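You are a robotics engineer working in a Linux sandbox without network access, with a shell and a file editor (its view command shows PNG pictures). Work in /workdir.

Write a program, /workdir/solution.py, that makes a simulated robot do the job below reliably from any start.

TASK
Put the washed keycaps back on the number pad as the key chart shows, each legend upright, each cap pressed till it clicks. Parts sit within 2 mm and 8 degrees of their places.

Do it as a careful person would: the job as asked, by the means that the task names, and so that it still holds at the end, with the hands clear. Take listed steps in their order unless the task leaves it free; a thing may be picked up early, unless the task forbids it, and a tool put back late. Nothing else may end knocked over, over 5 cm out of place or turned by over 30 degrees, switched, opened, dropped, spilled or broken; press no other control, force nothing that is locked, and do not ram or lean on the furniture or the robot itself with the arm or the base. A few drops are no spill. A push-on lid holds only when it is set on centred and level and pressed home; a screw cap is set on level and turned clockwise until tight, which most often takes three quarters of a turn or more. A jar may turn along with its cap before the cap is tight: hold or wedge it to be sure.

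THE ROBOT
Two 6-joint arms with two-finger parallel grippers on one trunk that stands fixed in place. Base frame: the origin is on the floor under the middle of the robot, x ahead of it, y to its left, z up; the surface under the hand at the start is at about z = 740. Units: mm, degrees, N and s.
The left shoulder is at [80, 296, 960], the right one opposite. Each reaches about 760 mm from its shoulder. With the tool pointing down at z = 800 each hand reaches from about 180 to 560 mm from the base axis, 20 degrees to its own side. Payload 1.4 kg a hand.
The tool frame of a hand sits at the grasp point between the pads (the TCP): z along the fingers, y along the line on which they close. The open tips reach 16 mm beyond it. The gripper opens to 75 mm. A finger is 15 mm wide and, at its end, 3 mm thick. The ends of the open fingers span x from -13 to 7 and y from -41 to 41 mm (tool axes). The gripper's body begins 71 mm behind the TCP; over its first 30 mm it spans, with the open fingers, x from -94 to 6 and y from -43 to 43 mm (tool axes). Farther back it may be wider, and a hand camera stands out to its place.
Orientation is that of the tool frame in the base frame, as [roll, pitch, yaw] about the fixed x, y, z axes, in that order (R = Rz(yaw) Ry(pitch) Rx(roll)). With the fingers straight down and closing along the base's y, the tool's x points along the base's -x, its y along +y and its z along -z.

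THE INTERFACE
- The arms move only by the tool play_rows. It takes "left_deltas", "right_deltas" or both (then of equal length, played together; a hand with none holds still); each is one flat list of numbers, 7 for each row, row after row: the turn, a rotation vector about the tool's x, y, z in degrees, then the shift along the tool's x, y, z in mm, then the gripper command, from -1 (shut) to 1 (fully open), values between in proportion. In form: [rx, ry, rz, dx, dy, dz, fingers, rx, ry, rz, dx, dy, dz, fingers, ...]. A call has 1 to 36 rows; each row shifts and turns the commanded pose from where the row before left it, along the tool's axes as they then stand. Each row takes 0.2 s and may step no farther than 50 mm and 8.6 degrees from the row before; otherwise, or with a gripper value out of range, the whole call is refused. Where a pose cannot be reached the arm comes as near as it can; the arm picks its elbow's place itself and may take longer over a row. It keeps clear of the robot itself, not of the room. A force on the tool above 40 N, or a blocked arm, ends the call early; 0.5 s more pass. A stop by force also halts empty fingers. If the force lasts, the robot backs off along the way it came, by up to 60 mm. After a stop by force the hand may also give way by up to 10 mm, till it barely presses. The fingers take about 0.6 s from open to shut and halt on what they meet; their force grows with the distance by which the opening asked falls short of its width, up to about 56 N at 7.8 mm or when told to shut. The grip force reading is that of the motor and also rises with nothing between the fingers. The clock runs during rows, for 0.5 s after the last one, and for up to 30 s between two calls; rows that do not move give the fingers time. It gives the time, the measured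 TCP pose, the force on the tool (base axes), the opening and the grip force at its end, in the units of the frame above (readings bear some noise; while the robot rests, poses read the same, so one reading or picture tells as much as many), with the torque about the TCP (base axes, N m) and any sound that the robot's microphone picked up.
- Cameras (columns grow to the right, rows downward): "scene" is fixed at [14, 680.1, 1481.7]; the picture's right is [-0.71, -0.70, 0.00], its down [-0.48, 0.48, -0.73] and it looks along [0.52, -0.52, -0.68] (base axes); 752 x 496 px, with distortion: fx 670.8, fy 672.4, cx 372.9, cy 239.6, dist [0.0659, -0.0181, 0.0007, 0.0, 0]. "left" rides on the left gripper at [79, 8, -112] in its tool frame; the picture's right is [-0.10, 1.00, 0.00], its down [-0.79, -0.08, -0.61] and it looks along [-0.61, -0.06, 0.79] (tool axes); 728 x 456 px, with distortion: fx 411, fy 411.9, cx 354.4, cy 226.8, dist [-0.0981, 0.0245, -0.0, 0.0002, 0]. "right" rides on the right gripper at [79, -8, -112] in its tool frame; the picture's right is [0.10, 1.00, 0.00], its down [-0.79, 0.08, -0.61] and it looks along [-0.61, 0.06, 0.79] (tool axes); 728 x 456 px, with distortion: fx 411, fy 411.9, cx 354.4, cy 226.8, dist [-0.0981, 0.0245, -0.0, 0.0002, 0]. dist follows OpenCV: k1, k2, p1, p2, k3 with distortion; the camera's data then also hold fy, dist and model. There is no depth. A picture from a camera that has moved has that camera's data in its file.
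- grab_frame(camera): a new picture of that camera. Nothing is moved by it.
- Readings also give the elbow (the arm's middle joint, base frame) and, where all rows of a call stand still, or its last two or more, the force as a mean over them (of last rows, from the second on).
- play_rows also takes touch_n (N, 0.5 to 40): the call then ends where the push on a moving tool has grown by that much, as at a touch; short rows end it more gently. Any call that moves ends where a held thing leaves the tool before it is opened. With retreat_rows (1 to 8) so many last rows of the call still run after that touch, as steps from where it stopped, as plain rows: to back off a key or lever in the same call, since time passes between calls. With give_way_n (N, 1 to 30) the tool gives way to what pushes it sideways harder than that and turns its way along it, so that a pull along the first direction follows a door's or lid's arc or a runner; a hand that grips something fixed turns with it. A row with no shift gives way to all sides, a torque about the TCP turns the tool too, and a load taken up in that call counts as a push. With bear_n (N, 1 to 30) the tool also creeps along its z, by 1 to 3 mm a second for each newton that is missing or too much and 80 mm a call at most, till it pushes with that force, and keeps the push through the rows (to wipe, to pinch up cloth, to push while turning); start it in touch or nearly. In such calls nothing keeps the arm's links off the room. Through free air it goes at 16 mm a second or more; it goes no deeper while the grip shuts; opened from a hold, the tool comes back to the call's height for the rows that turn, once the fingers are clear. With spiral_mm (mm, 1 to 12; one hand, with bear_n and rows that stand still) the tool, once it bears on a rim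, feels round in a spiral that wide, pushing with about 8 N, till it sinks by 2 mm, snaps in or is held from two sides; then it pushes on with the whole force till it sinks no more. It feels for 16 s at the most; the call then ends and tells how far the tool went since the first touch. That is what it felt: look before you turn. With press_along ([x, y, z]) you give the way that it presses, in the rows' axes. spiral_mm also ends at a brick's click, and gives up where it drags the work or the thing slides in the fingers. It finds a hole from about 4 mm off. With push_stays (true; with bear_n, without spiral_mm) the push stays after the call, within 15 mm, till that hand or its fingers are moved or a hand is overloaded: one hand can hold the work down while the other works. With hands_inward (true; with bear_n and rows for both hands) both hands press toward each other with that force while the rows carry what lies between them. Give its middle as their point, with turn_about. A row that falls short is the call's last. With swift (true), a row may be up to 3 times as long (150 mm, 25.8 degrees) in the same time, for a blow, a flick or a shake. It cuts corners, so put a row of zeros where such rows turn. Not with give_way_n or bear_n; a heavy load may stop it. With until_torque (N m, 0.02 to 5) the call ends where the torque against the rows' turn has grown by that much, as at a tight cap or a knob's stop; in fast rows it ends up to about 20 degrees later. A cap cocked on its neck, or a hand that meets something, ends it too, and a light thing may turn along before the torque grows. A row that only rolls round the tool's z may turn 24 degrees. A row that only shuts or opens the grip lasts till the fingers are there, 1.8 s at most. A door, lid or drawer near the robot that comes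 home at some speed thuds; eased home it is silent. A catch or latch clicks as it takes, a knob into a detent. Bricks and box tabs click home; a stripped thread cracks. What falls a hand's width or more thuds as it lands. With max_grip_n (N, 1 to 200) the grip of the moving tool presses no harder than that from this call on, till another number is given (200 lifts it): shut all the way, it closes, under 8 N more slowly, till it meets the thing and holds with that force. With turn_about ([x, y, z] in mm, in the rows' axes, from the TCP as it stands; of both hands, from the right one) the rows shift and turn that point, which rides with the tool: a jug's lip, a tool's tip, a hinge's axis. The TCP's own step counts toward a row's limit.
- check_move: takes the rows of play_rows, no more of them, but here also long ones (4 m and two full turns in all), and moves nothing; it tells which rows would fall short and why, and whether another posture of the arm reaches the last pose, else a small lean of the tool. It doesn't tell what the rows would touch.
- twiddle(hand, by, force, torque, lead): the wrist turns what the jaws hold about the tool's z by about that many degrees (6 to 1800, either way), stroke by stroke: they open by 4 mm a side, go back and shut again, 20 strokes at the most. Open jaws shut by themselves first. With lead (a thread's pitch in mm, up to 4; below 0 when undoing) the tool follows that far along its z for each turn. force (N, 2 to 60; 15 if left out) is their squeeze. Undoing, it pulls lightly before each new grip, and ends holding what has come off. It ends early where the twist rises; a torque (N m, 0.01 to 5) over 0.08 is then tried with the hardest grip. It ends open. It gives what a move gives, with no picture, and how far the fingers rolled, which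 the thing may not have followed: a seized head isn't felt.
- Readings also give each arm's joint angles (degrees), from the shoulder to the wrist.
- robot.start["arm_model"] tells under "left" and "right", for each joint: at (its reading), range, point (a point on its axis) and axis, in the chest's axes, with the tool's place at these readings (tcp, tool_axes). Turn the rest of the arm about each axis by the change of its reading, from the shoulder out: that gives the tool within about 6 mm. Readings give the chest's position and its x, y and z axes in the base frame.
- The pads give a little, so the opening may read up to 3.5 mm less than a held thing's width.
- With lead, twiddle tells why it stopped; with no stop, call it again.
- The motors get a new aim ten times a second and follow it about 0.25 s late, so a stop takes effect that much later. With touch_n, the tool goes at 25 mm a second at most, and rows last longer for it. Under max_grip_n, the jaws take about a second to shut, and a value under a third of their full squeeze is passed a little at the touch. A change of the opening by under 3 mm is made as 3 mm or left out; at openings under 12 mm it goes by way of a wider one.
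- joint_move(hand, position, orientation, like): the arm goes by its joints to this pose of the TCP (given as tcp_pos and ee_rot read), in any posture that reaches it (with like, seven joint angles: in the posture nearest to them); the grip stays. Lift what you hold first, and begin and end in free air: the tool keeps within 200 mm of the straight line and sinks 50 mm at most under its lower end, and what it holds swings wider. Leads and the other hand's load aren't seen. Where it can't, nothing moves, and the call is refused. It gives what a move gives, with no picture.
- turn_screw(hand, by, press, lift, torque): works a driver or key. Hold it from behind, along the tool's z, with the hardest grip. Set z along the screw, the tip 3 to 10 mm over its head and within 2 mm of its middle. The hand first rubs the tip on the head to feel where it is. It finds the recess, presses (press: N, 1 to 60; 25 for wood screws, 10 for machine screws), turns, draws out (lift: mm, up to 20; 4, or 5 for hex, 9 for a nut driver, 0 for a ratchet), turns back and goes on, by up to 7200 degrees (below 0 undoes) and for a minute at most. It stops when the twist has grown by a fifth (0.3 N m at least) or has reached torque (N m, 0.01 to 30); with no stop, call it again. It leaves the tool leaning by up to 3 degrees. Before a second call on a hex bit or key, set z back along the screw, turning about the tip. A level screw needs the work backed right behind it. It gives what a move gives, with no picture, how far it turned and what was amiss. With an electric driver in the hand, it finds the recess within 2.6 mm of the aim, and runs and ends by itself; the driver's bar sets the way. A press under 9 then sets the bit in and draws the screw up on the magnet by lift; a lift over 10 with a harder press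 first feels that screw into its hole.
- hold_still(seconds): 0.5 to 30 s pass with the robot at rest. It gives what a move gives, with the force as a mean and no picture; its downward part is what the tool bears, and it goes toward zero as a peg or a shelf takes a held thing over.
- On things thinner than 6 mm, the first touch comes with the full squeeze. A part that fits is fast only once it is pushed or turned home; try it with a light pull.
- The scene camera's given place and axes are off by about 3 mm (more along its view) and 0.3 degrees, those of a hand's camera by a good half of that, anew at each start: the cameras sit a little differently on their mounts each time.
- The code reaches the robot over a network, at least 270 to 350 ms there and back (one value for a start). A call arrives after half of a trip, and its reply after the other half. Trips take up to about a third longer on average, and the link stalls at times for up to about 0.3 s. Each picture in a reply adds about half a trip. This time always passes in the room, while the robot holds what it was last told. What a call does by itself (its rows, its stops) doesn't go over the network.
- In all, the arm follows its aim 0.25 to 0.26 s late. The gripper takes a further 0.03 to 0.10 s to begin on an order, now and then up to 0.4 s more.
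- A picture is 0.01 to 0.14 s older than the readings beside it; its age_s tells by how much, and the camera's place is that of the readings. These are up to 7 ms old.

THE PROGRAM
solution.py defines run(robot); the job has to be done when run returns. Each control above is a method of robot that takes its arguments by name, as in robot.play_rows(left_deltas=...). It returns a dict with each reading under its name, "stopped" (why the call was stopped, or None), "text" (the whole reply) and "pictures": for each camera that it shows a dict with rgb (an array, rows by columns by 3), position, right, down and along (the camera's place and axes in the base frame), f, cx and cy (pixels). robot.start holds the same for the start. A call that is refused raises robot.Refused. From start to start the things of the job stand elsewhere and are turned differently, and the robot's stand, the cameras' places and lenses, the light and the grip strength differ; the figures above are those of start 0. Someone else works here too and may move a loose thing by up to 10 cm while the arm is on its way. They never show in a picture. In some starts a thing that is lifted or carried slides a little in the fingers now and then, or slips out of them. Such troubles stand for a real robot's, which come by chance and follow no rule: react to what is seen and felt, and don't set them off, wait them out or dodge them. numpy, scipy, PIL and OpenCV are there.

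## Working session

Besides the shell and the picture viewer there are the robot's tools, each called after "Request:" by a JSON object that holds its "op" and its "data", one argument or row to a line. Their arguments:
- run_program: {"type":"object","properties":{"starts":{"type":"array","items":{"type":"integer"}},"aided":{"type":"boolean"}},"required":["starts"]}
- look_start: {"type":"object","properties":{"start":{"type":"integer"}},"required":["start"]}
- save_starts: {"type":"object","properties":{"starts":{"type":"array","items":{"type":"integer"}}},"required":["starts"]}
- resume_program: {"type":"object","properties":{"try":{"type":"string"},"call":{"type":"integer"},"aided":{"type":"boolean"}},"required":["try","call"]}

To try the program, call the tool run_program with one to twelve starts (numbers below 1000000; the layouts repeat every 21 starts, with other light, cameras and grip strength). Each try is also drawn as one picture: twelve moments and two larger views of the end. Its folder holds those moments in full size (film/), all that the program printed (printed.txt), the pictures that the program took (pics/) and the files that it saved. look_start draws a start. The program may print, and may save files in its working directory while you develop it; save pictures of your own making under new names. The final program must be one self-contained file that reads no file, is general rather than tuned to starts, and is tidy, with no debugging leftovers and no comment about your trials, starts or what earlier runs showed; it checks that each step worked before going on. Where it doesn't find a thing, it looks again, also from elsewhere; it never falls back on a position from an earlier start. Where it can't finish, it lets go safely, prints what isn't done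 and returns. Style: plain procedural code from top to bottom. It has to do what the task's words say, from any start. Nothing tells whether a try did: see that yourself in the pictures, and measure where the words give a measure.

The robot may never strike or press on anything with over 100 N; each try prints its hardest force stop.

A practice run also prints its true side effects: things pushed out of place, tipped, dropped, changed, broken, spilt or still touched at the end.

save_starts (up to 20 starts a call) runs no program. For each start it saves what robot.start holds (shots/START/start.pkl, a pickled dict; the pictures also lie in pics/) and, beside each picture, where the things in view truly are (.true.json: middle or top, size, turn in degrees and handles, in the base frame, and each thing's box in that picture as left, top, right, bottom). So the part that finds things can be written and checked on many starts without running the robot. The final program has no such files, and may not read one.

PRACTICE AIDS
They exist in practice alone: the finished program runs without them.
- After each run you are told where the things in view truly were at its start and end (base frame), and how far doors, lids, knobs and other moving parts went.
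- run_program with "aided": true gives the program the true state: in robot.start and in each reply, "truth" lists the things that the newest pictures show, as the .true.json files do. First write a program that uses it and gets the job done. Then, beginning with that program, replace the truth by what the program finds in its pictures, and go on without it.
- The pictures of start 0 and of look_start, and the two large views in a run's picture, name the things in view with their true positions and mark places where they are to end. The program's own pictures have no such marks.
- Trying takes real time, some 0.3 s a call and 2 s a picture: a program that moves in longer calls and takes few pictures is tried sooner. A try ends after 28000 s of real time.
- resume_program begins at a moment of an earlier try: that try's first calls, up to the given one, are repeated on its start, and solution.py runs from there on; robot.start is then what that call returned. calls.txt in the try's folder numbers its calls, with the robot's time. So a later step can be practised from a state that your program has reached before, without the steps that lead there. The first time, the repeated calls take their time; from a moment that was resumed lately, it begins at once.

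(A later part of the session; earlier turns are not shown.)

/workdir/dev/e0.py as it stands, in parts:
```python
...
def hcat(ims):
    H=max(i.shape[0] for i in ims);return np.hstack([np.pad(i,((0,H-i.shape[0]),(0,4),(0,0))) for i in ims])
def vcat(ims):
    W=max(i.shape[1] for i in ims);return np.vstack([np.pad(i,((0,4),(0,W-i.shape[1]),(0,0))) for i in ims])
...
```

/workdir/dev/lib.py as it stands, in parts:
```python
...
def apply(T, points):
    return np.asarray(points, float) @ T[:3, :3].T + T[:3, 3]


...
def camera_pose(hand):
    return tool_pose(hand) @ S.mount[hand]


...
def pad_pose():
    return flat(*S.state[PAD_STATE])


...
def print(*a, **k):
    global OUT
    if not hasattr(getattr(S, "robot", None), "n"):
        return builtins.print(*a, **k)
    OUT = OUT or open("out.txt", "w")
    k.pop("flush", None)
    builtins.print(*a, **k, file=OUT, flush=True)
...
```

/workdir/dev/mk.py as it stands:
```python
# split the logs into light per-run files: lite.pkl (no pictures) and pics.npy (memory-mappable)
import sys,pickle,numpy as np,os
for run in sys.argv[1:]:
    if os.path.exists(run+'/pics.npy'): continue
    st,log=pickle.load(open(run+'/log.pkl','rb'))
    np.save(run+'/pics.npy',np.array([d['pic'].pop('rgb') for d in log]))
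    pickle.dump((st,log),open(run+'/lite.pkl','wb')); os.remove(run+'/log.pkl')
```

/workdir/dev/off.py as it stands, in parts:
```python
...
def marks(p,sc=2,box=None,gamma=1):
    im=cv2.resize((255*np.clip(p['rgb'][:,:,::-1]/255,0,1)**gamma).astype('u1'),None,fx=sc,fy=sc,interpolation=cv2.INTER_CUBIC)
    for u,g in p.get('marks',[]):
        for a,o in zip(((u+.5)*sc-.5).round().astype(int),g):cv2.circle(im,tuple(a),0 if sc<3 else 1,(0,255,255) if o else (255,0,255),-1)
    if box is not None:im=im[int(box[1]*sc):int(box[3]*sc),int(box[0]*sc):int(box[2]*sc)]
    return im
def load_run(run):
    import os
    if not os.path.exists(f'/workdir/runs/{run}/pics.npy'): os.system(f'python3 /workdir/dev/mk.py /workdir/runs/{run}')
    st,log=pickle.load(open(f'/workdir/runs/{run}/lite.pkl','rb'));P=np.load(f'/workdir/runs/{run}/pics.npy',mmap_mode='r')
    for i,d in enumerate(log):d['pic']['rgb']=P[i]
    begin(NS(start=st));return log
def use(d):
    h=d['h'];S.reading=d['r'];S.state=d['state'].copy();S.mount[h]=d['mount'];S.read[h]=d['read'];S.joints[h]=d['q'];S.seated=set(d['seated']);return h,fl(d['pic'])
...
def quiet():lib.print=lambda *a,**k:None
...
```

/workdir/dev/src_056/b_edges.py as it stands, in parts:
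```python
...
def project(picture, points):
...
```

View /workdir/runs/059_start60/film.png

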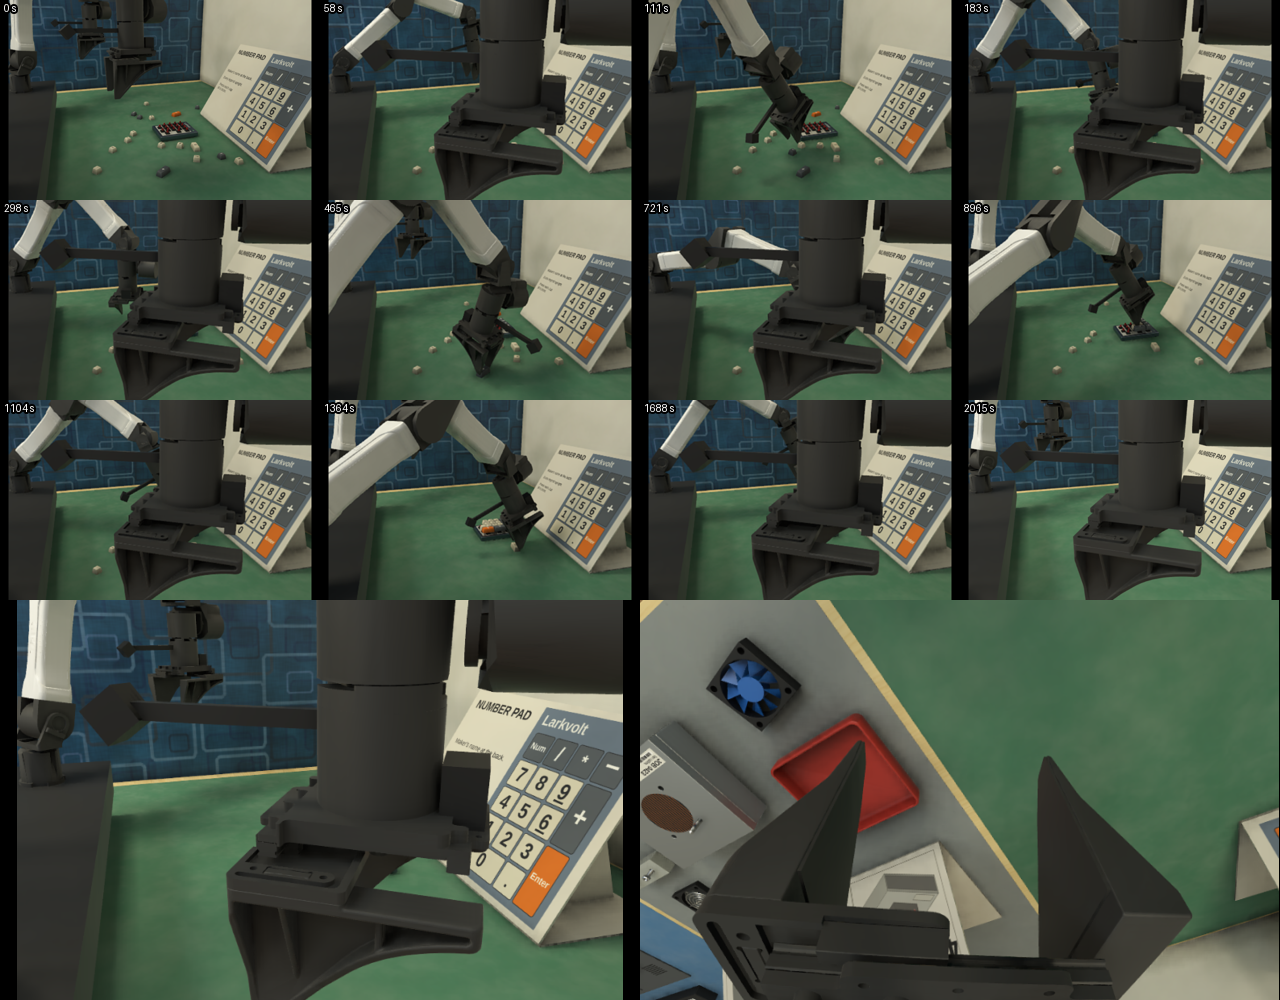

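```bash
cd /workdir; awk '/^CAP 0/{n++} n>=2' runs/059_start60/out.txt | grep -v "^      went\|^      reach\|^      miss\|checkpoint" | cut -c1-260 | head -120; cat dev/off.py
```

```text
CAP 0 time 1352 [([548.0, -68.0, 746.0], -97.0, 0, [740.0, 752.0])]
  hover 0 right 180 28 cost 0.8 [547.71 -67.82] yaw 174 0 None
   #641 t 1355 r  6 rows p [545.7, -66.5, 796.0] aim-q [ 0.09 -0.55 -0.29  0.15 -0.1  -0.06] F [4.6, 2.8, -0.7] w 52.8 0.0 
      pad 0.67 411 shown 0.5 [-0.23 -0.04  0.11 -0.79  0.34  0.52]
   #643 t 1358 r  8 rows p [548.5, -63.5, 771.9] aim-q [ 0.04  0.16 -0.02 -0.04  0.1   0.05] F [-1.2, -0.9, 0.3] w 52.8 0.0 
   #644 t 1361 r  9 rows p [548.2, -63.6, 769.2] aim-q [-0.01 -0.08  0.    0.06 -0.03  0.01] F [-1.2, -1.8, -0.1] w 52.8 0.0 
   #645 t 1364 r  9 rows p [549.5, -63.2, 770.7] aim-q [ 0.01 -0.02  0.01  0.28 -0.03  0.03] F [4.1, 2.1, -0.8] w 52.8 0.1 
      pad 0.61 411 shown 0.5 [ 0.13 -0.7  -0.62  2.68  1.19 -2.07]
  at cap [1.85 1.14 1.49] twist -0.2 lift 0.3
   #647 t 1367 r  9 rows p [547.5, -64.2, 769.9] aim-q [-0.01  0.11 -0.07  0.05 -0.02  0.08] F [-0.4, -0.5, -0.1] w 52.8 0.0 
   #648 t 1370 r  9 rows p [547.5, -64.1, 767.9] aim-q [-0.   -0.17  0.14  0.   -0.02 -0.15] F [0.7, 0.1, -0.8] w 52.8 0.1 
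   #649 t 1372 r  9 rows p [548.4, -63.5, 771.2] aim-q [-0.01  0.19 -0.07  0.21  0.02  0.04] F [2.7, 1.3, 0.3] w 52.8 0.0 
   #650 t 1375 r  9 rows p [547.9, -64.1, 770.5] aim-q [ 0.03  0.26 -0.1   0.16  0.05  0.02] F [-4.5, -1.8, 0.1] w 52.8 0.2 
   #651 t 1378 r  9 rows p [547.4, -64.7, 768.3] aim-q [ 0.03  0.02  0.07  0.02 -0.04  0.06] F [0.2, -0.9, 0.5] w 52.8 0.1 
   #652 t 1380 r  9 rows p [547.1, -65.1, 768.2] aim-q [ 0.07 -0.06  0.09 -0.14  0.02  0.06] F [-2.1, -0.8, -0.2] w 52.8 0.1 
   #653 t 1382 r  4 rows p [548.7, -64.1, 769.1] aim-q [-0.06  0.1  -0.13  0.13 -0.25 -0.01] F [0.2, -0.1, 0.5] w 52.8 0.0 
      pad 0.63 417 shown 0.5 [ 0.09 -0.34 -0.37  0.78 -0.11 -0.42]
  at cap [ 0.91  0.47 -0.06] twist 0.4 lift 0.3
   #655 t 1385 r  1 rows p [548.6, -64.0, 769.1] aim-q [-0.07  0.12 -0.18  0.18 -0.21  0.07] F [-0.1, -0.2, 0.1] w 33.4 22.0 
  GRIP h 8.9 felt 8.1 22.0
      moved? [-0.72 -0.18] 0.9596957 None tip [-0.91  0.    8.94] felt 8.1
      REFIT 0.99 90 turn [ 0.81 -0.05  0.  ] tip [-1.28  0.    8.28] excess -0.5 [-0.05 -0.03] 0.9557946
   #657 t 1388 r  8 rows p [546.9, -65.0, 786.7] aim-q [ 0.03 -0.56  0.19 -0.23  0.07  0.  ] F [5.4, 2.6, 0.0] w 33.8 8.8 
   #658 t 1391 r 10 rows p [485.7, 78.5, 821.3] aim-q [0. 0. 0. 0. 0. 0.] F [0.4, -0.1, 0.5] w 20.1 0.0 ['stopped in row 8 (right hand): the held thing left the tool; the commanded pose is now the measured one']
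   DROPPED 0 [([520.0, 38.0, 783.0], -94.0, 0, [776.0, 789.0])]
   LOSE 0 0 [485.37  72.88 800.22]
   #659 t 1393 r  8 rows p [484.7, 76.1, 844.3] aim-q [ 0.13 -0.12 -0.11 -0.23  0.09  0.08] F [1.3, 2.2, 1.2] w 0.0 3.4 
   #661 t 1402 r 33 rows p [291.4, -464.3, 952.7] aim-q [ 0.11 -0.01 -0.19 -0.14  0.01  0.29] F [2.2, -0.6, 0.1] w 0.0 3.7 
   #662 t 1408 l 28 rows p [506.9, 53.5, 825.6] aim-q [ 0.08 -0.5   0.48 -0.27  0.49  0.12] F [0.0, 0.0, -0.1] w 74.9 0.0 
      pad 0.74 577 shown 1.0 [ 0.01 -0.05  0.01 -0.64  0.05  0.17]
  stray 1 support 399 [-110.2   115.5   -31.86   -7.05  -23.6    28.6 ] [ -3.79 -10.03  43.  ]
   #664 t 1413 l 14 rows p [517.2, 66.9, 820.2] aim-q [ 0.13 -1.39  0.88 -0.77 -0.19 -0.22] F [-7.7, 4.7, -1.9] w 74.9 0.0 
      pad 0.63 556 shown 1.0 [ 0.14  0.91  0.   -4.66  2.26 -5.18]
  stray 2 support 368 [-112.7   120.38  -38.14   -8.29  -23.96   29.4 ] [ -3.09 -10.57  43.  ]
   #666 t 1422 l 30 rows p [291.3, 467.1, 948.0] aim-q [-0.37 -0.53  0.42  0.22 -0.31 -0.16] F [2.7, 1.6, 1.0] w 74.9 0.0 
   #667 t 1428 r 30 rows p [492.6, 6.2, 829.7] aim-q [-0.03  0.32 -0.76  0.34 -0.06 -0.16] F [-8.1, -5.1, -1.6] w 74.5 0.1 
      pad 0.74 517 shown 1.0 [ 0.26 -0.16  0.31 -0.2   1.01  0.02]
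  stray 3 support 245 [-108.    117.94  -12.82  -10.81  -20.69   31.12] [ -3.1 -10.7  43. ]
  PINCH left 10 38 tilt 18 ahead 4 height 37.1 hold 4 cost -1.7 [([520.0, 38.0, 783.0], -94.0, 0, [776.0, 789.0])]
   #669 t 1438 r 30 rows p [293.0, -463.6, 952.7] aim-q [-0.05 -0.19  0.03 -0.16  0.19 -0.08] F [1.1, -0.6, 0.1] w 74.5 0.0 
   #670 t 1444 l 29 rows p [518.9, 26.1, 818.8] aim-q [ 0.09 -0.18 -0.37  0.39  0.06  0.36] F [-3.7, 2.9, -1.0] w 39.1 0.0 
      pad 0.66 474 shown 1.0 [-0.17 -0.13 -0.14 -0.16 -0.91  0.04]
   #672 t 1448 l  9 rows p [521.1, 23.6, 811.9] aim-q [ 0.03 -0.14  0.15  0.47 -0.04  0.19] F [4.7, -2.7, 0.8] w 39.1 0.0 
   #673 t 1449 l  4 rows p [520.0, 24.8, 810.4] aim-q [ 0.07 -0.02 -0.26  0.46 -0.07  0.15] F [-5.8, 3.5, 0.1] w 39.1 0.0 
      pad 0.70 583 shown 0.9 [-0.03  0.14  0.21  0.19  0.72 -0.11]
   #675 t 1452 l  9 rows p [517.0, 27.3, 804.0] aim-q [ 0.    1.   -0.23 -1.05 -0.2   0.23] F [-6.3, 3.8, 2.2] w 39.1 0.9 
   #676 t 1455 l  9 rows p [518.1, 26.6, 803.9] aim-q [-0.    1.08  0.53 -1.65 -0.2   0.26] F [3.4, -3.0, 4.9] w 39.1 0.1 
   #678 t 1459 l  9 rows p [517.4, 26.4, 803.4] aim-q [-0.01  1.61  0.1  -1.64 -0.04  0.32] F [-3.2, 2.8, 4.5] w 39.1 0.6 
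   #680 t 1462 l  8 rows p [518.3, 26.0, 803.6] aim-q [-0.08  1.68  0.84 -2.29 -0.3   0.25] F [-11.4, 8.1, 3.5] w 39.1 0.5 
   #682 t 1466 l  8 rows p [519.2, 25.5, 802.8] aim-q [ 0.07  1.91  0.8  -2.19  0.11  0.18] F [-1.7, 1.4, 5.6] w 39.1 0.5 
   #684 t 1469 l  8 rows p [519.0, 25.3, 802.7] aim-q [-0.03  2.23  0.71 -2.37 -0.09  0.19] F [-6.1, 3.3, 6.1] w 39.1 0.1 
   #686 t 1472 l  8 rows p [516.4, 25.6, 801.5] aim-q [-0.08  2.92 -0.28 -2.36  0.11  0.14] F [-5.6, 3.7, 7.1] w 39.1 0.4 
   #688 t 1476 l  8 rows p [516.6, 25.7, 801.4] aim-q [-0.05  2.95  0.51 -3.19  0.13  0.21] F [-0.6, -1.3, 8.5] w 39.1 0.8 
   #689 t 1482 l  4 rows p [519.5, 25.6, 802.7] aim-q [-0.02  3.    0.64 -2.75 -0.23  0.36] F [4.0, -2.9, 8.7] w 14.8 2.5 
   #690 t 1485 l  9 rows p [517.3, 26.2, 824.5] aim-q [-0.06 -0.22 -0.28  0.02  0.06  0.16] F [1.1, -1.0, -0.2] w 0.0 15.1 
   DROPPED None []
   LOSE None 101 [514.18  30.28 805.48]
   #691 t 1487 l  8 rows p [515.0, 27.1, 844.4] aim-q [-0.04 -0.58  0.   -0.19  0.02 -0.02] F [9.2, -5.1, 1.3] w 0.0 14.6 
   #693 t 1493 l 14 rows p [505.1, 54.6, 827.2] aim-q [-0.11 -0.41  0.73 -0.73 -0.24 -0.35] F [-9.3, 5.2, -1.7] w 74.5 0.1 
      pad 0.74 572 shown 1.0 [ 0.13  0.3  -0.04 -0.61  0.78 -1.21]
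  stray 1 support 264 [ -6.76 147.87 -41.73   9.37 -14.72  25.62] [ 1.77 -3.79 43.  ]
   #695 t 1498 l 14 rows p [516.0, 66.8, 820.7] aim-q [ 0.02 -1.18  0.94 -0.82 -0.03 -0.21] F [7.5, -4.3, 0.0] w 74.5 0.0 
      pad 0.64 555 shown 1.0 [-0.37  0.01  0.01  1.72 -0.1   1.3 ]
  stray 2 support 219 [-19.11 -66.    16.78   0.6  -11.36  32.25] [ 1.53 -3.83 43.  ]
   #697 t 1506 l 30 rows p [293.4, 466.1, 953.6] aim-q [-0.01 -0.68  0.54 -0.17  0.07  0.21] F [2.6, 1.8, 1.0] w 74.5 0.0 
   #698 t 1513 r 30 rows p [492.8, 6.2, 829.2] aim-q [ 0.03  0.02 -0.28 -0.12  0.04  0.08] F [-3.6, -2.1, 0.4] w 74.5 0.0 
      pad 0.75 521 shown 1.0 [ 0.23 -0.05  0.1   0.14 -0.87  0.26]
  stray 3 support 134 [  -0.4  -164.49   55.96   -0.22  -10.27   34.52] [ 1.55 -3.59 43.  ]
   LOSE None 101 [514.18  30.28 805.48]
   #700 t 1517 r  9 rows p [469.5, 1.4, 826.2] aim-q [ 0.12 -0.38 -0.22  0.16  0.45  0.18] F [6.3, 5.5, -0.1] w 74.5 0.0 
      pad 0.75 430 shown 1.0 [ 0.29 -0.2   0.15  1.28  1.07  1.15]
EXPLORE right [433.41  13.41 871.1 ] worth 576 caps 2
   #702 t 1520 r  9 rows p [431.4, 17.2, 872.3] aim-q [-0.02 -0.16 -0.28 -0.31  0.14 -0.08] F [0.1, 0.3, 0.0] w 74.5 0.1 
      pad 0.75 373 shown 0.9 [ 0.17  0.1   0.04 -0.29 -1.08 -0.04]
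EXPLORE right [441.86  20.5  871.25] worth 238 caps 2
   #704 t 1524 r 11 rows p [441.3, 23.5, 874.6] aim-q [ 0.06 -0.22  0.08 -0.11  0.05 -0.07] F [2.5, 2.0, 0.0] w 74.5 0.0 
      pad 0.75 426 shown 1.0 [ 0.29 -0.01 -0.09  1.38 -0.52  0.49]
EXPLORE right [372.2  -37.95 869.39] worth 192 caps 2
   #706 t 1528 r 14 rows p [370.5, -34.3, 871.1] aim-q [-0.08 -0.    0.12 -0.55  0.1   0.13] F [-0.4, -0.1, -0.9] w 74.5 0.0 
      pad 0.83 256 shown 0.4 [-0.09  0.25  0.03 -2.7  -1.22  0.31]
EXPLORE right [473.39 -41.62 871.1 ] worth 119 caps 2
   #708 t 1532 r  9 rows p [473.4, -38.8, 875.0] aim-q [ 0.11 -0.64  1.23 -0.88 -0.08 -0.16] F [5.4, 2.9, 0.8] w 74.5 0.0 
      pad 0.77 418 shown 0.9 [ 0.12 -0.05  0.03  0.93  0.4   0.13]
EXPLORE right [ 553.66 -230.61  871.25] worth 101 caps 2
   #711 t 1537 r 13 rows p [554.1, -230.8, 873.9] aim-q [ 0.11 -0.38  0.24 -0.19 -0.11  0.22] F [3.2, -0.5, -0.6] w 74.5 0.1 
EXPLORE right [ 349.96 -300.    867.83] worth 79 caps 2
   #713 t 1541 r 14 rows p [346.7, -297.1, 862.8] aim-q [-0.15 -0.45 -0.32  0.1  -0.01 -0.32] F [-0.3, -0.1, 0.2] w 74.5 0.1 
EXPLORE right [ 463.62 -243.26  869.39] worth 56 caps 2
   #715 t 1545 r 12 rows p [461.1, -242.0, 869.0] aim-q [ 0.05 -0.03 -0.25 -0.28  0.07  0.21] F [-0.7, -1.1, -0.7] w 74.5 0.0 
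      pad 0.70 258 shown 0.9 [-0.06  0.34  0.   -1.51 -1.01 -2.05]
EXPLORE right [ 539.19 -162.56  871.25] worth 52 caps 2
   #717 t 1549 r 14 rows p [539.5, -161.0, 872.3] aim-q [ 0.1  -0.35  0.01  0.23  0.12 -0.23] F [4.8, 1.1, 1.0] w 74.5 0.1 
      pad 0.64 303 shown 0.8 [-0.05 -0.17 -0.05  1.69 -0.22 -0.95]
EXPLORE right [515.4  -97.2  871.25] worth 39 caps 2
   #719 t 1552 r  8 rows p [517.0, -94.0, 873.8] aim-q [-0.02 -0.32  0.22  0.11 -0.    0.17] F [3.2, 0.9, -0.2] w 74.5 0.0 
      pad 0.75 473 shown 1.0 [-0.08  0.09 -0.05  0.74 -0.57  0.02]
EXPLORE left [324.89 417.98 867.83] worth 37 caps 2
   #721 t 1559 r 26 rows p [292.8, -466.9, 952.0] aim-q [-0.06 -0.37  0.11 -0.12 -0.62  0.19] F [1.4, -0.8, -0.1] w 74.5 0.1 
   #722 t 1562 l 10 rows p [319.5, 416.8, 866.0] aim-q [-0.02  0.52 -0.75  0.26  0.14  0.07] F [-4.1, -2.4, -0.7] w 74.5 0.1 
EXPLORE left [558.51 300.   871.25] worth 69 caps 2
   #724 t 1567 l 16 rows p [554.7, 299.4, 871.3] aim-q [-0.01 -0.08 -0.42 -0.26 -0.    0.07] F [-1.0, -0.6, 0.2] w 74.5 0.2 
EXPLORE left [547.48 300.   871.1 ] worth 43 caps 2
   #726 t 1570 l 10 rows p [546.0, 299.5, 871.5] aim-q [-0.01 -0.12 -0.14 -0.11 -0.04 -0.01] F [-6.1, 0.1, -1.2] w 74.5 0.1 
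EXPLORE left [305.89 146.29 867.83] worth 51 caps 2
   #728 t 1575 l 17 rows p [302.6, 143.2, 864.2] aim-q [ 0.08 -0.21 -0.26  0.    0.44  0.07] F [0.1, 0.3, -1.0] w 74.5 0.0 
EXPLORE left [372.2   37.95 869.39] worth 39 caps 2
   #730 t 1579 l 12 rows p [370.5, 34.1, 868.3] aim-q [-0.03 -0.04 -0.21 -0.12  0.06 -0.04] F [-0.9, 2.1, -0.9] w 74.5 0.0 
EXPLORE left [432.34 465.82 869.39] worth 44 caps 2
   #732 t 1585 l 24 rows p [428.5, 468.4, 865.6] aim-q [-0.   -0.18 -0.52  0.54 -0.65  0.19] F [-0.5, 0.3, -1.0] w 74.5 0.0 
EXPLORE left [553.66 369.39 871.25] worth 33 caps 2
   #734 t 1590 l 14 rows p [552.5, 368.8, 872.5] aim-q [-0.03 -0.35  0.19 -0.2   0.14 -0.04] F [3.5, 1.1, 0.7] w 74.5 0.0 
EXPLORE left [553.66 230.61 871.25] worth 25 caps 2
   #736 t 1593 l 10 rows p [552.4, 228.6, 872.7] aim-q [-0.09 -0.18 -0.06 -0.13  0.02 -0.08] F [3.5, -0.7, 0.3] w 74.5 0.0 
      pad 0.67 260 shown 0.5 [ 0.33 -0.54  0.46  1.81  2.71 -0.84]
EXPLORE left [553.66 230.61 871.25] worth 16 caps 2
   #738 t 1596 l  6 rows p [553.7, 230.2, 873.2] aim-q [-0.05 -0.31  0.25 -0.26  0.07 -0.17] F [4.6, -1.6, 0.8] w 74.5 0.1 
      pad 0.69 261 shown 0.5 [-0.03 -0.24  0.11  1.01 -0.57 -0.84]
EXPLORE right [ 542.74 -367.86  871.1 ] worth 21 caps 2
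   #740 t 1601 l 21 rows p [290.6, 466.0, 953.0] aim-q [-0.01 -0.19  0.09 -0.27  0.07 -0.07] F [-1.0, 0.9, -0.1] w 74.5 0.0 
   #741 t 1606 r 17 rows p [542.7, -367.6, 870.9] aim-q [-0.02 -0.12 -0.51  0.49  0.1  -0.26] F [4.7, -0.4, -0.1] w 74.5 0.0 
import pickle,sys,time,json,numpy as np,cv2
from types import SimpleNamespace as NS
from lib import *
from e0 import hcat,vcat,kname as _k
def kname(n):
    k=_k(n);return {'num':'Num','enter':'Enter'}.get(k,k)
def load_start(s):
    d=pickle.load(open(f'/workdir/shots/{s}/start.pkl','rb'));begin(NS(start=d));S.seated=set();return d
def truth(s):
    th={}
    for c in ['scene','left','right']:
        for t in json.load(open(f'/workdir/shots/{s}/pics/000_{c}.true.json'))['things']:
            if t['name'].endswith('keycap'):th[kname(t['name'])]=t
    return th
def fl(p):
    p=developed(p);p.pop('marks',None);return p
def marks(p,sc=2,box=None,gamma=1):
    im=cv2.resize((255*np.clip(p['rgb'][:,:,::-1]/255,0,1)**gamma).astype('u1'),None,fx=sc,fy=sc,interpolation=cv2.INTER_CUBIC)
    for u,g in p.get('marks',[]):
        for a,o in zip(((u+.5)*sc-.5).round().astype(int),g):cv2.circle(im,tuple(a),0 if sc<3 else 1,(0,255,255) if o else (255,0,255),-1)
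    if box is not None:im=im[int(box[1]*sc):int(box[3]*sc),int(box[0]*sc):int(box[2]*sc)]
    return im
def load_run(run):
    import os
    if not os.path.exists(f'/workdir/runs/{run}/pics.npy'): os.system(f'python3 /workdir/dev/mk.py /workdir/runs/{run}')
    st,log=pickle.load(open(f'/workdir/runs/{run}/lite.pkl','rb'));P=np.load(f'/workdir/runs/{run}/pics.npy',mmap_mode='r')
    for i,d in enumerate(log):d['pic']['rgb']=P[i]
    begin(NS(start=st));return log
def use(d):
    h=d['h'];S.reading=d['r'];S.state=d['state'].copy();S.mount[h]=d['mount'];S.read[h]=d['read'];S.joints[h]=d['q'];S.seated=set(d['seated']);return h,fl(d['pic'])
import lib
def replay(d):
    h=d['h'];S.reading=d['r'];S.opening[h]=d['r'][h+'_width']
    def snap(h,tag=''):
        take_pose(h,d['read'],d['q']);return fl(d['pic'])
    lib.snapshot=snap;return look(h)
def quiet():lib.print=lambda *a,**k:None
def all_truth(log):
    th={}
    for d in log:
        for t in d['truth'] or []:
            if 'keycap' in t['name']:th.setdefault(kname(t['name']),t)
    return th
def load_ck(run,n):
    import glob,re
    ns=sorted(int(re.findall(r'ck(\d+)',f)[0]) for f in glob.glob(f'/workdir/runs/{run}/ck*.pkl'))
    k=max(x for x in ns if x<=n)
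    vars(S).update(pickle.load(open(f'/workdir/runs/{run}/ck{k}.pkl','rb'))[1]);return k
```

```bash
cd /workdir; for s in 61 68; do python dev/s3.py runs/059_start$s | grep -i "drop"; grep -B2 DROPPED runs/059_start$s/out.txt | cut -c1-250; done; cat > dev/za.py <<'EOF'
import sys; sys.path.insert(0,'dev')
from off import *
quiet()
log=load_run('059_start60')
ims=[]
for d in log:
    if d['call'] in (663,665,668,694,696,699):
        h,p=use(d)
        T=inv(camera_pose(h))@pad_pose()
        c=project(p,apply(T,(0,0,36))).round().astype(int)
        ims.append(marks(p,2,(c[0]-130,max(c[1]-110,0),c[0]+130,max(c[1]-110,0)+220)))
        print(d['call'],h,c,ims[-1].shape)
cv2.imwrite('dev/v.png',vcat([hcat(ims[:3]),hcat(ims[3:])]))
EOF
python dev/za.py; grep -n "def pad_model" -B2 -A32 src/b_edges.py; grep -n "def cap_corners" -B12 -A42 src/b_edges.py | head -90
```

```text
/ #146:450,213,746/t0 hv(l,180,24) hv(l,180,20) a G8.9/8.6 R o*3 NOT R o STOP DROPPED lose PRESS1 OK (Num) [Num] [+] (9) [9] (8) [8] (7) [7] (6) 
      miss [-0.03 -0.43  0.7  -0.28 -0.01  0.11]
      reach [-0.06 -0.01 -0.06 -0.76  0.74 -0.3 ]
   DROPPED / [([562.0, 59.0, 771.0], -93.0, 0, [765.0, 778.0])]
7 #359:481,-57,746/t0 hv(l,0,28) a a G8.9/8.7 R o STOP DROPPED lose NOT PRESS0 OK [6] 
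  off seat [-0.73  0.02 -0.19 -0.12 -0.43 14.73] F [-0.3, 0.8, -0.3] [([544.0, 76.0, 785.0], -93.0, 1, [778.0, 791.0])]
   #379 t 836 l 11 rows p [543.4, 68.4, 797.0] aim-q [0. 0. 0. 0. 0. 0.] F [-0.1, 0.0, 1.0] w 0.0 9.4 ['stopped in row 7 (left hand): the held thing left the tool; the commanded pose is now the measured one']
   DROPPED 7 [([544.0, 76.0, 768.0], -91.0, 0, [762.0, 775.0])]
663 left [358 167] (440, 520, 3)
665 left [361 182] (440, 520, 3)
668 right [349 190] (440, 520, 3)
694 left [356 167] (440, 520, 3)
696 left [361 178] (440, 520, 3)
699 right [348 191] (440, 520, 3)
44-
45-
46:def pad_model(seated):
47-    solids = [block((5.27, 0), (62, 46.13), (62, 46.13), 2, PLATE_Z - 0.8),
48-              block((0, 0), (48.62, 39.05), (48.62, 39.05), PLATE_Z - 0.02, PLATE_Z)]
49-    colours = [CASE, PLATE]
50-    for key in CHART:
51-        at = seat(key)[:2, 3]
52-        solids.append(block(at, 6.96, 5.32, PLATE_Z, PLATE_Z + 4.67))
53-        solids.append(block(at, (2.6, 3.35), (2.6, 3.35), PLATE_Z + 4.67, PLATE_Z + 8.04))
54-        colours += [BLACK, RED]
55-        if key in seated:
56-            solids.append(apply(seat(key), cap_corners(key)))
57-            colours.append(colour_of(key))
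58-        else:
59-            solids += [block(at, half, half, PLATE_Z + 8.04, STEM_TOP) for half in ((1.95, 0.55), (0.55, 1.95))]
60-            colours += [RED, RED]
61-    return np.array(solids), np.array(colours)
62-
63-
64-TIP = np.array([6.4, 0, 15.0])
65-FINGER_SECTIONS = ((6.4, -5.3, 2.75, 14.8), (6.2, -25.4, 7.56, -11.3), (7, -42.8, 23.95, -53.2))
66-
67-
68-def gripper_model(width):
69-    """Both fingers and the gripper's body, in the tool frame."""
70-    solids = []
71-    for inner in (-width / 2 - 1e-3, width / 2 + 1e-3):
72-        rings = [[(front, inner, z), (back, inner, z),
73-                  (back, inner + np.sign(inner) * thick, z), (front, inner + np.sign(inner) * thick, z)]
74-                 for front, back, thick, z in FINGER_SECTIONS]
75-        solids += [rings[1] + rings[0], rings[2] + rings[1]]
76-    half = (50, 62)
77-    solids.append(block((-44, 0), half, half, -85, -57))
78-    return np.array(solids, float), np.full(5, FINGER)
9-    signs = np.array([(1, 1), (-1, 1), (-1, -1), (1, -1)])
10-    return np.r_[np.c_[signs * foot + middle, [z0] * 4], np.c_[signs * top + middle, [z1] * 4]]
11-
12-
13-def colour_of(key):
14-    return ORANGE if key == "Enter" else DARK if key in ("Num", "/", "*", "-", "+") else LIGHT
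15-
16-
17-def extra_size(key):
18-    return np.array([key in ("+", "Enter"), key == "0"]) * PITCH / 2
19-
20-
21:def cap_corners(key):
22-    return block((0, 0), 9 + extra_size(key), 6.87 + extra_size(key), 0, CAP_HEIGHT)
23-
24-
25-def resting(key, roll):
26-    """The pose of a cap that rests at the origin, rolled backwards by so much about its longer axis."""
27-    R = turn((0, -roll, 0)) @ turn((0, 0, 90 if roll and extra_size(key)[0] else 0))
28-    corners = cap_corners(key) @ R.T
29-    return frame(R, -np.r_[corners[:, :2].mean(0), corners[:, 2].min()])
30-
31-
32-def cap_model(key, roll=0):
33-    colour = DARK_TIPPED if roll and colour_of(key) == DARK else colour_of(key)
34-    return apply(resting(key, roll), cap_corners(key))[None], np.array([colour])
35-
36-
37-def symmetry(key, roll):
38-    """The least turn on the table after which a cap's outline is the same."""
39-    return 360 if roll % 180 else 180 if extra_size(key).any() else 90
40-
41-
42-def seat(key):
43-    return shift(*np.multiply(CHART[key], PITCH), SEAT_Z)
44-
45-
46-def pad_model(seated):
47-    solids = [block((5.27, 0), (62, 46.13), (62, 46.13), 2, PLATE_Z - 0.8),
48-              block((0, 0), (48.62, 39.05), (48.62, 39.05), PLATE_Z - 0.02, PLATE_Z)]
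49-    colours = [CASE, PLATE]
50-    for key in CHART:
51-        at = seat(key)[:2, 3]
52-        solids.append(block(at, 6.96, 5.32, PLATE_Z, PLATE_Z + 4.67))
53-        solids.append(block(at, (2.6, 3.35), (2.6, 3.35), PLATE_Z + 4.67, PLATE_Z + 8.04))
54-        colours += [BLACK, RED]
55-        if key in seated:
56-            solids.append(apply(seat(key), cap_corners(key)))
57-            colours.append(colour_of(key))
58-        else:
59-            solids += [block(at, half, half, PLATE_Z + 8.04, STEM_TOP) for half in ((1.95, 0.55), (0.55, 1.95))]
60-            colours += [RED, RED]
61-    return np.array(solids), np.array(colours)
62-
63-
```

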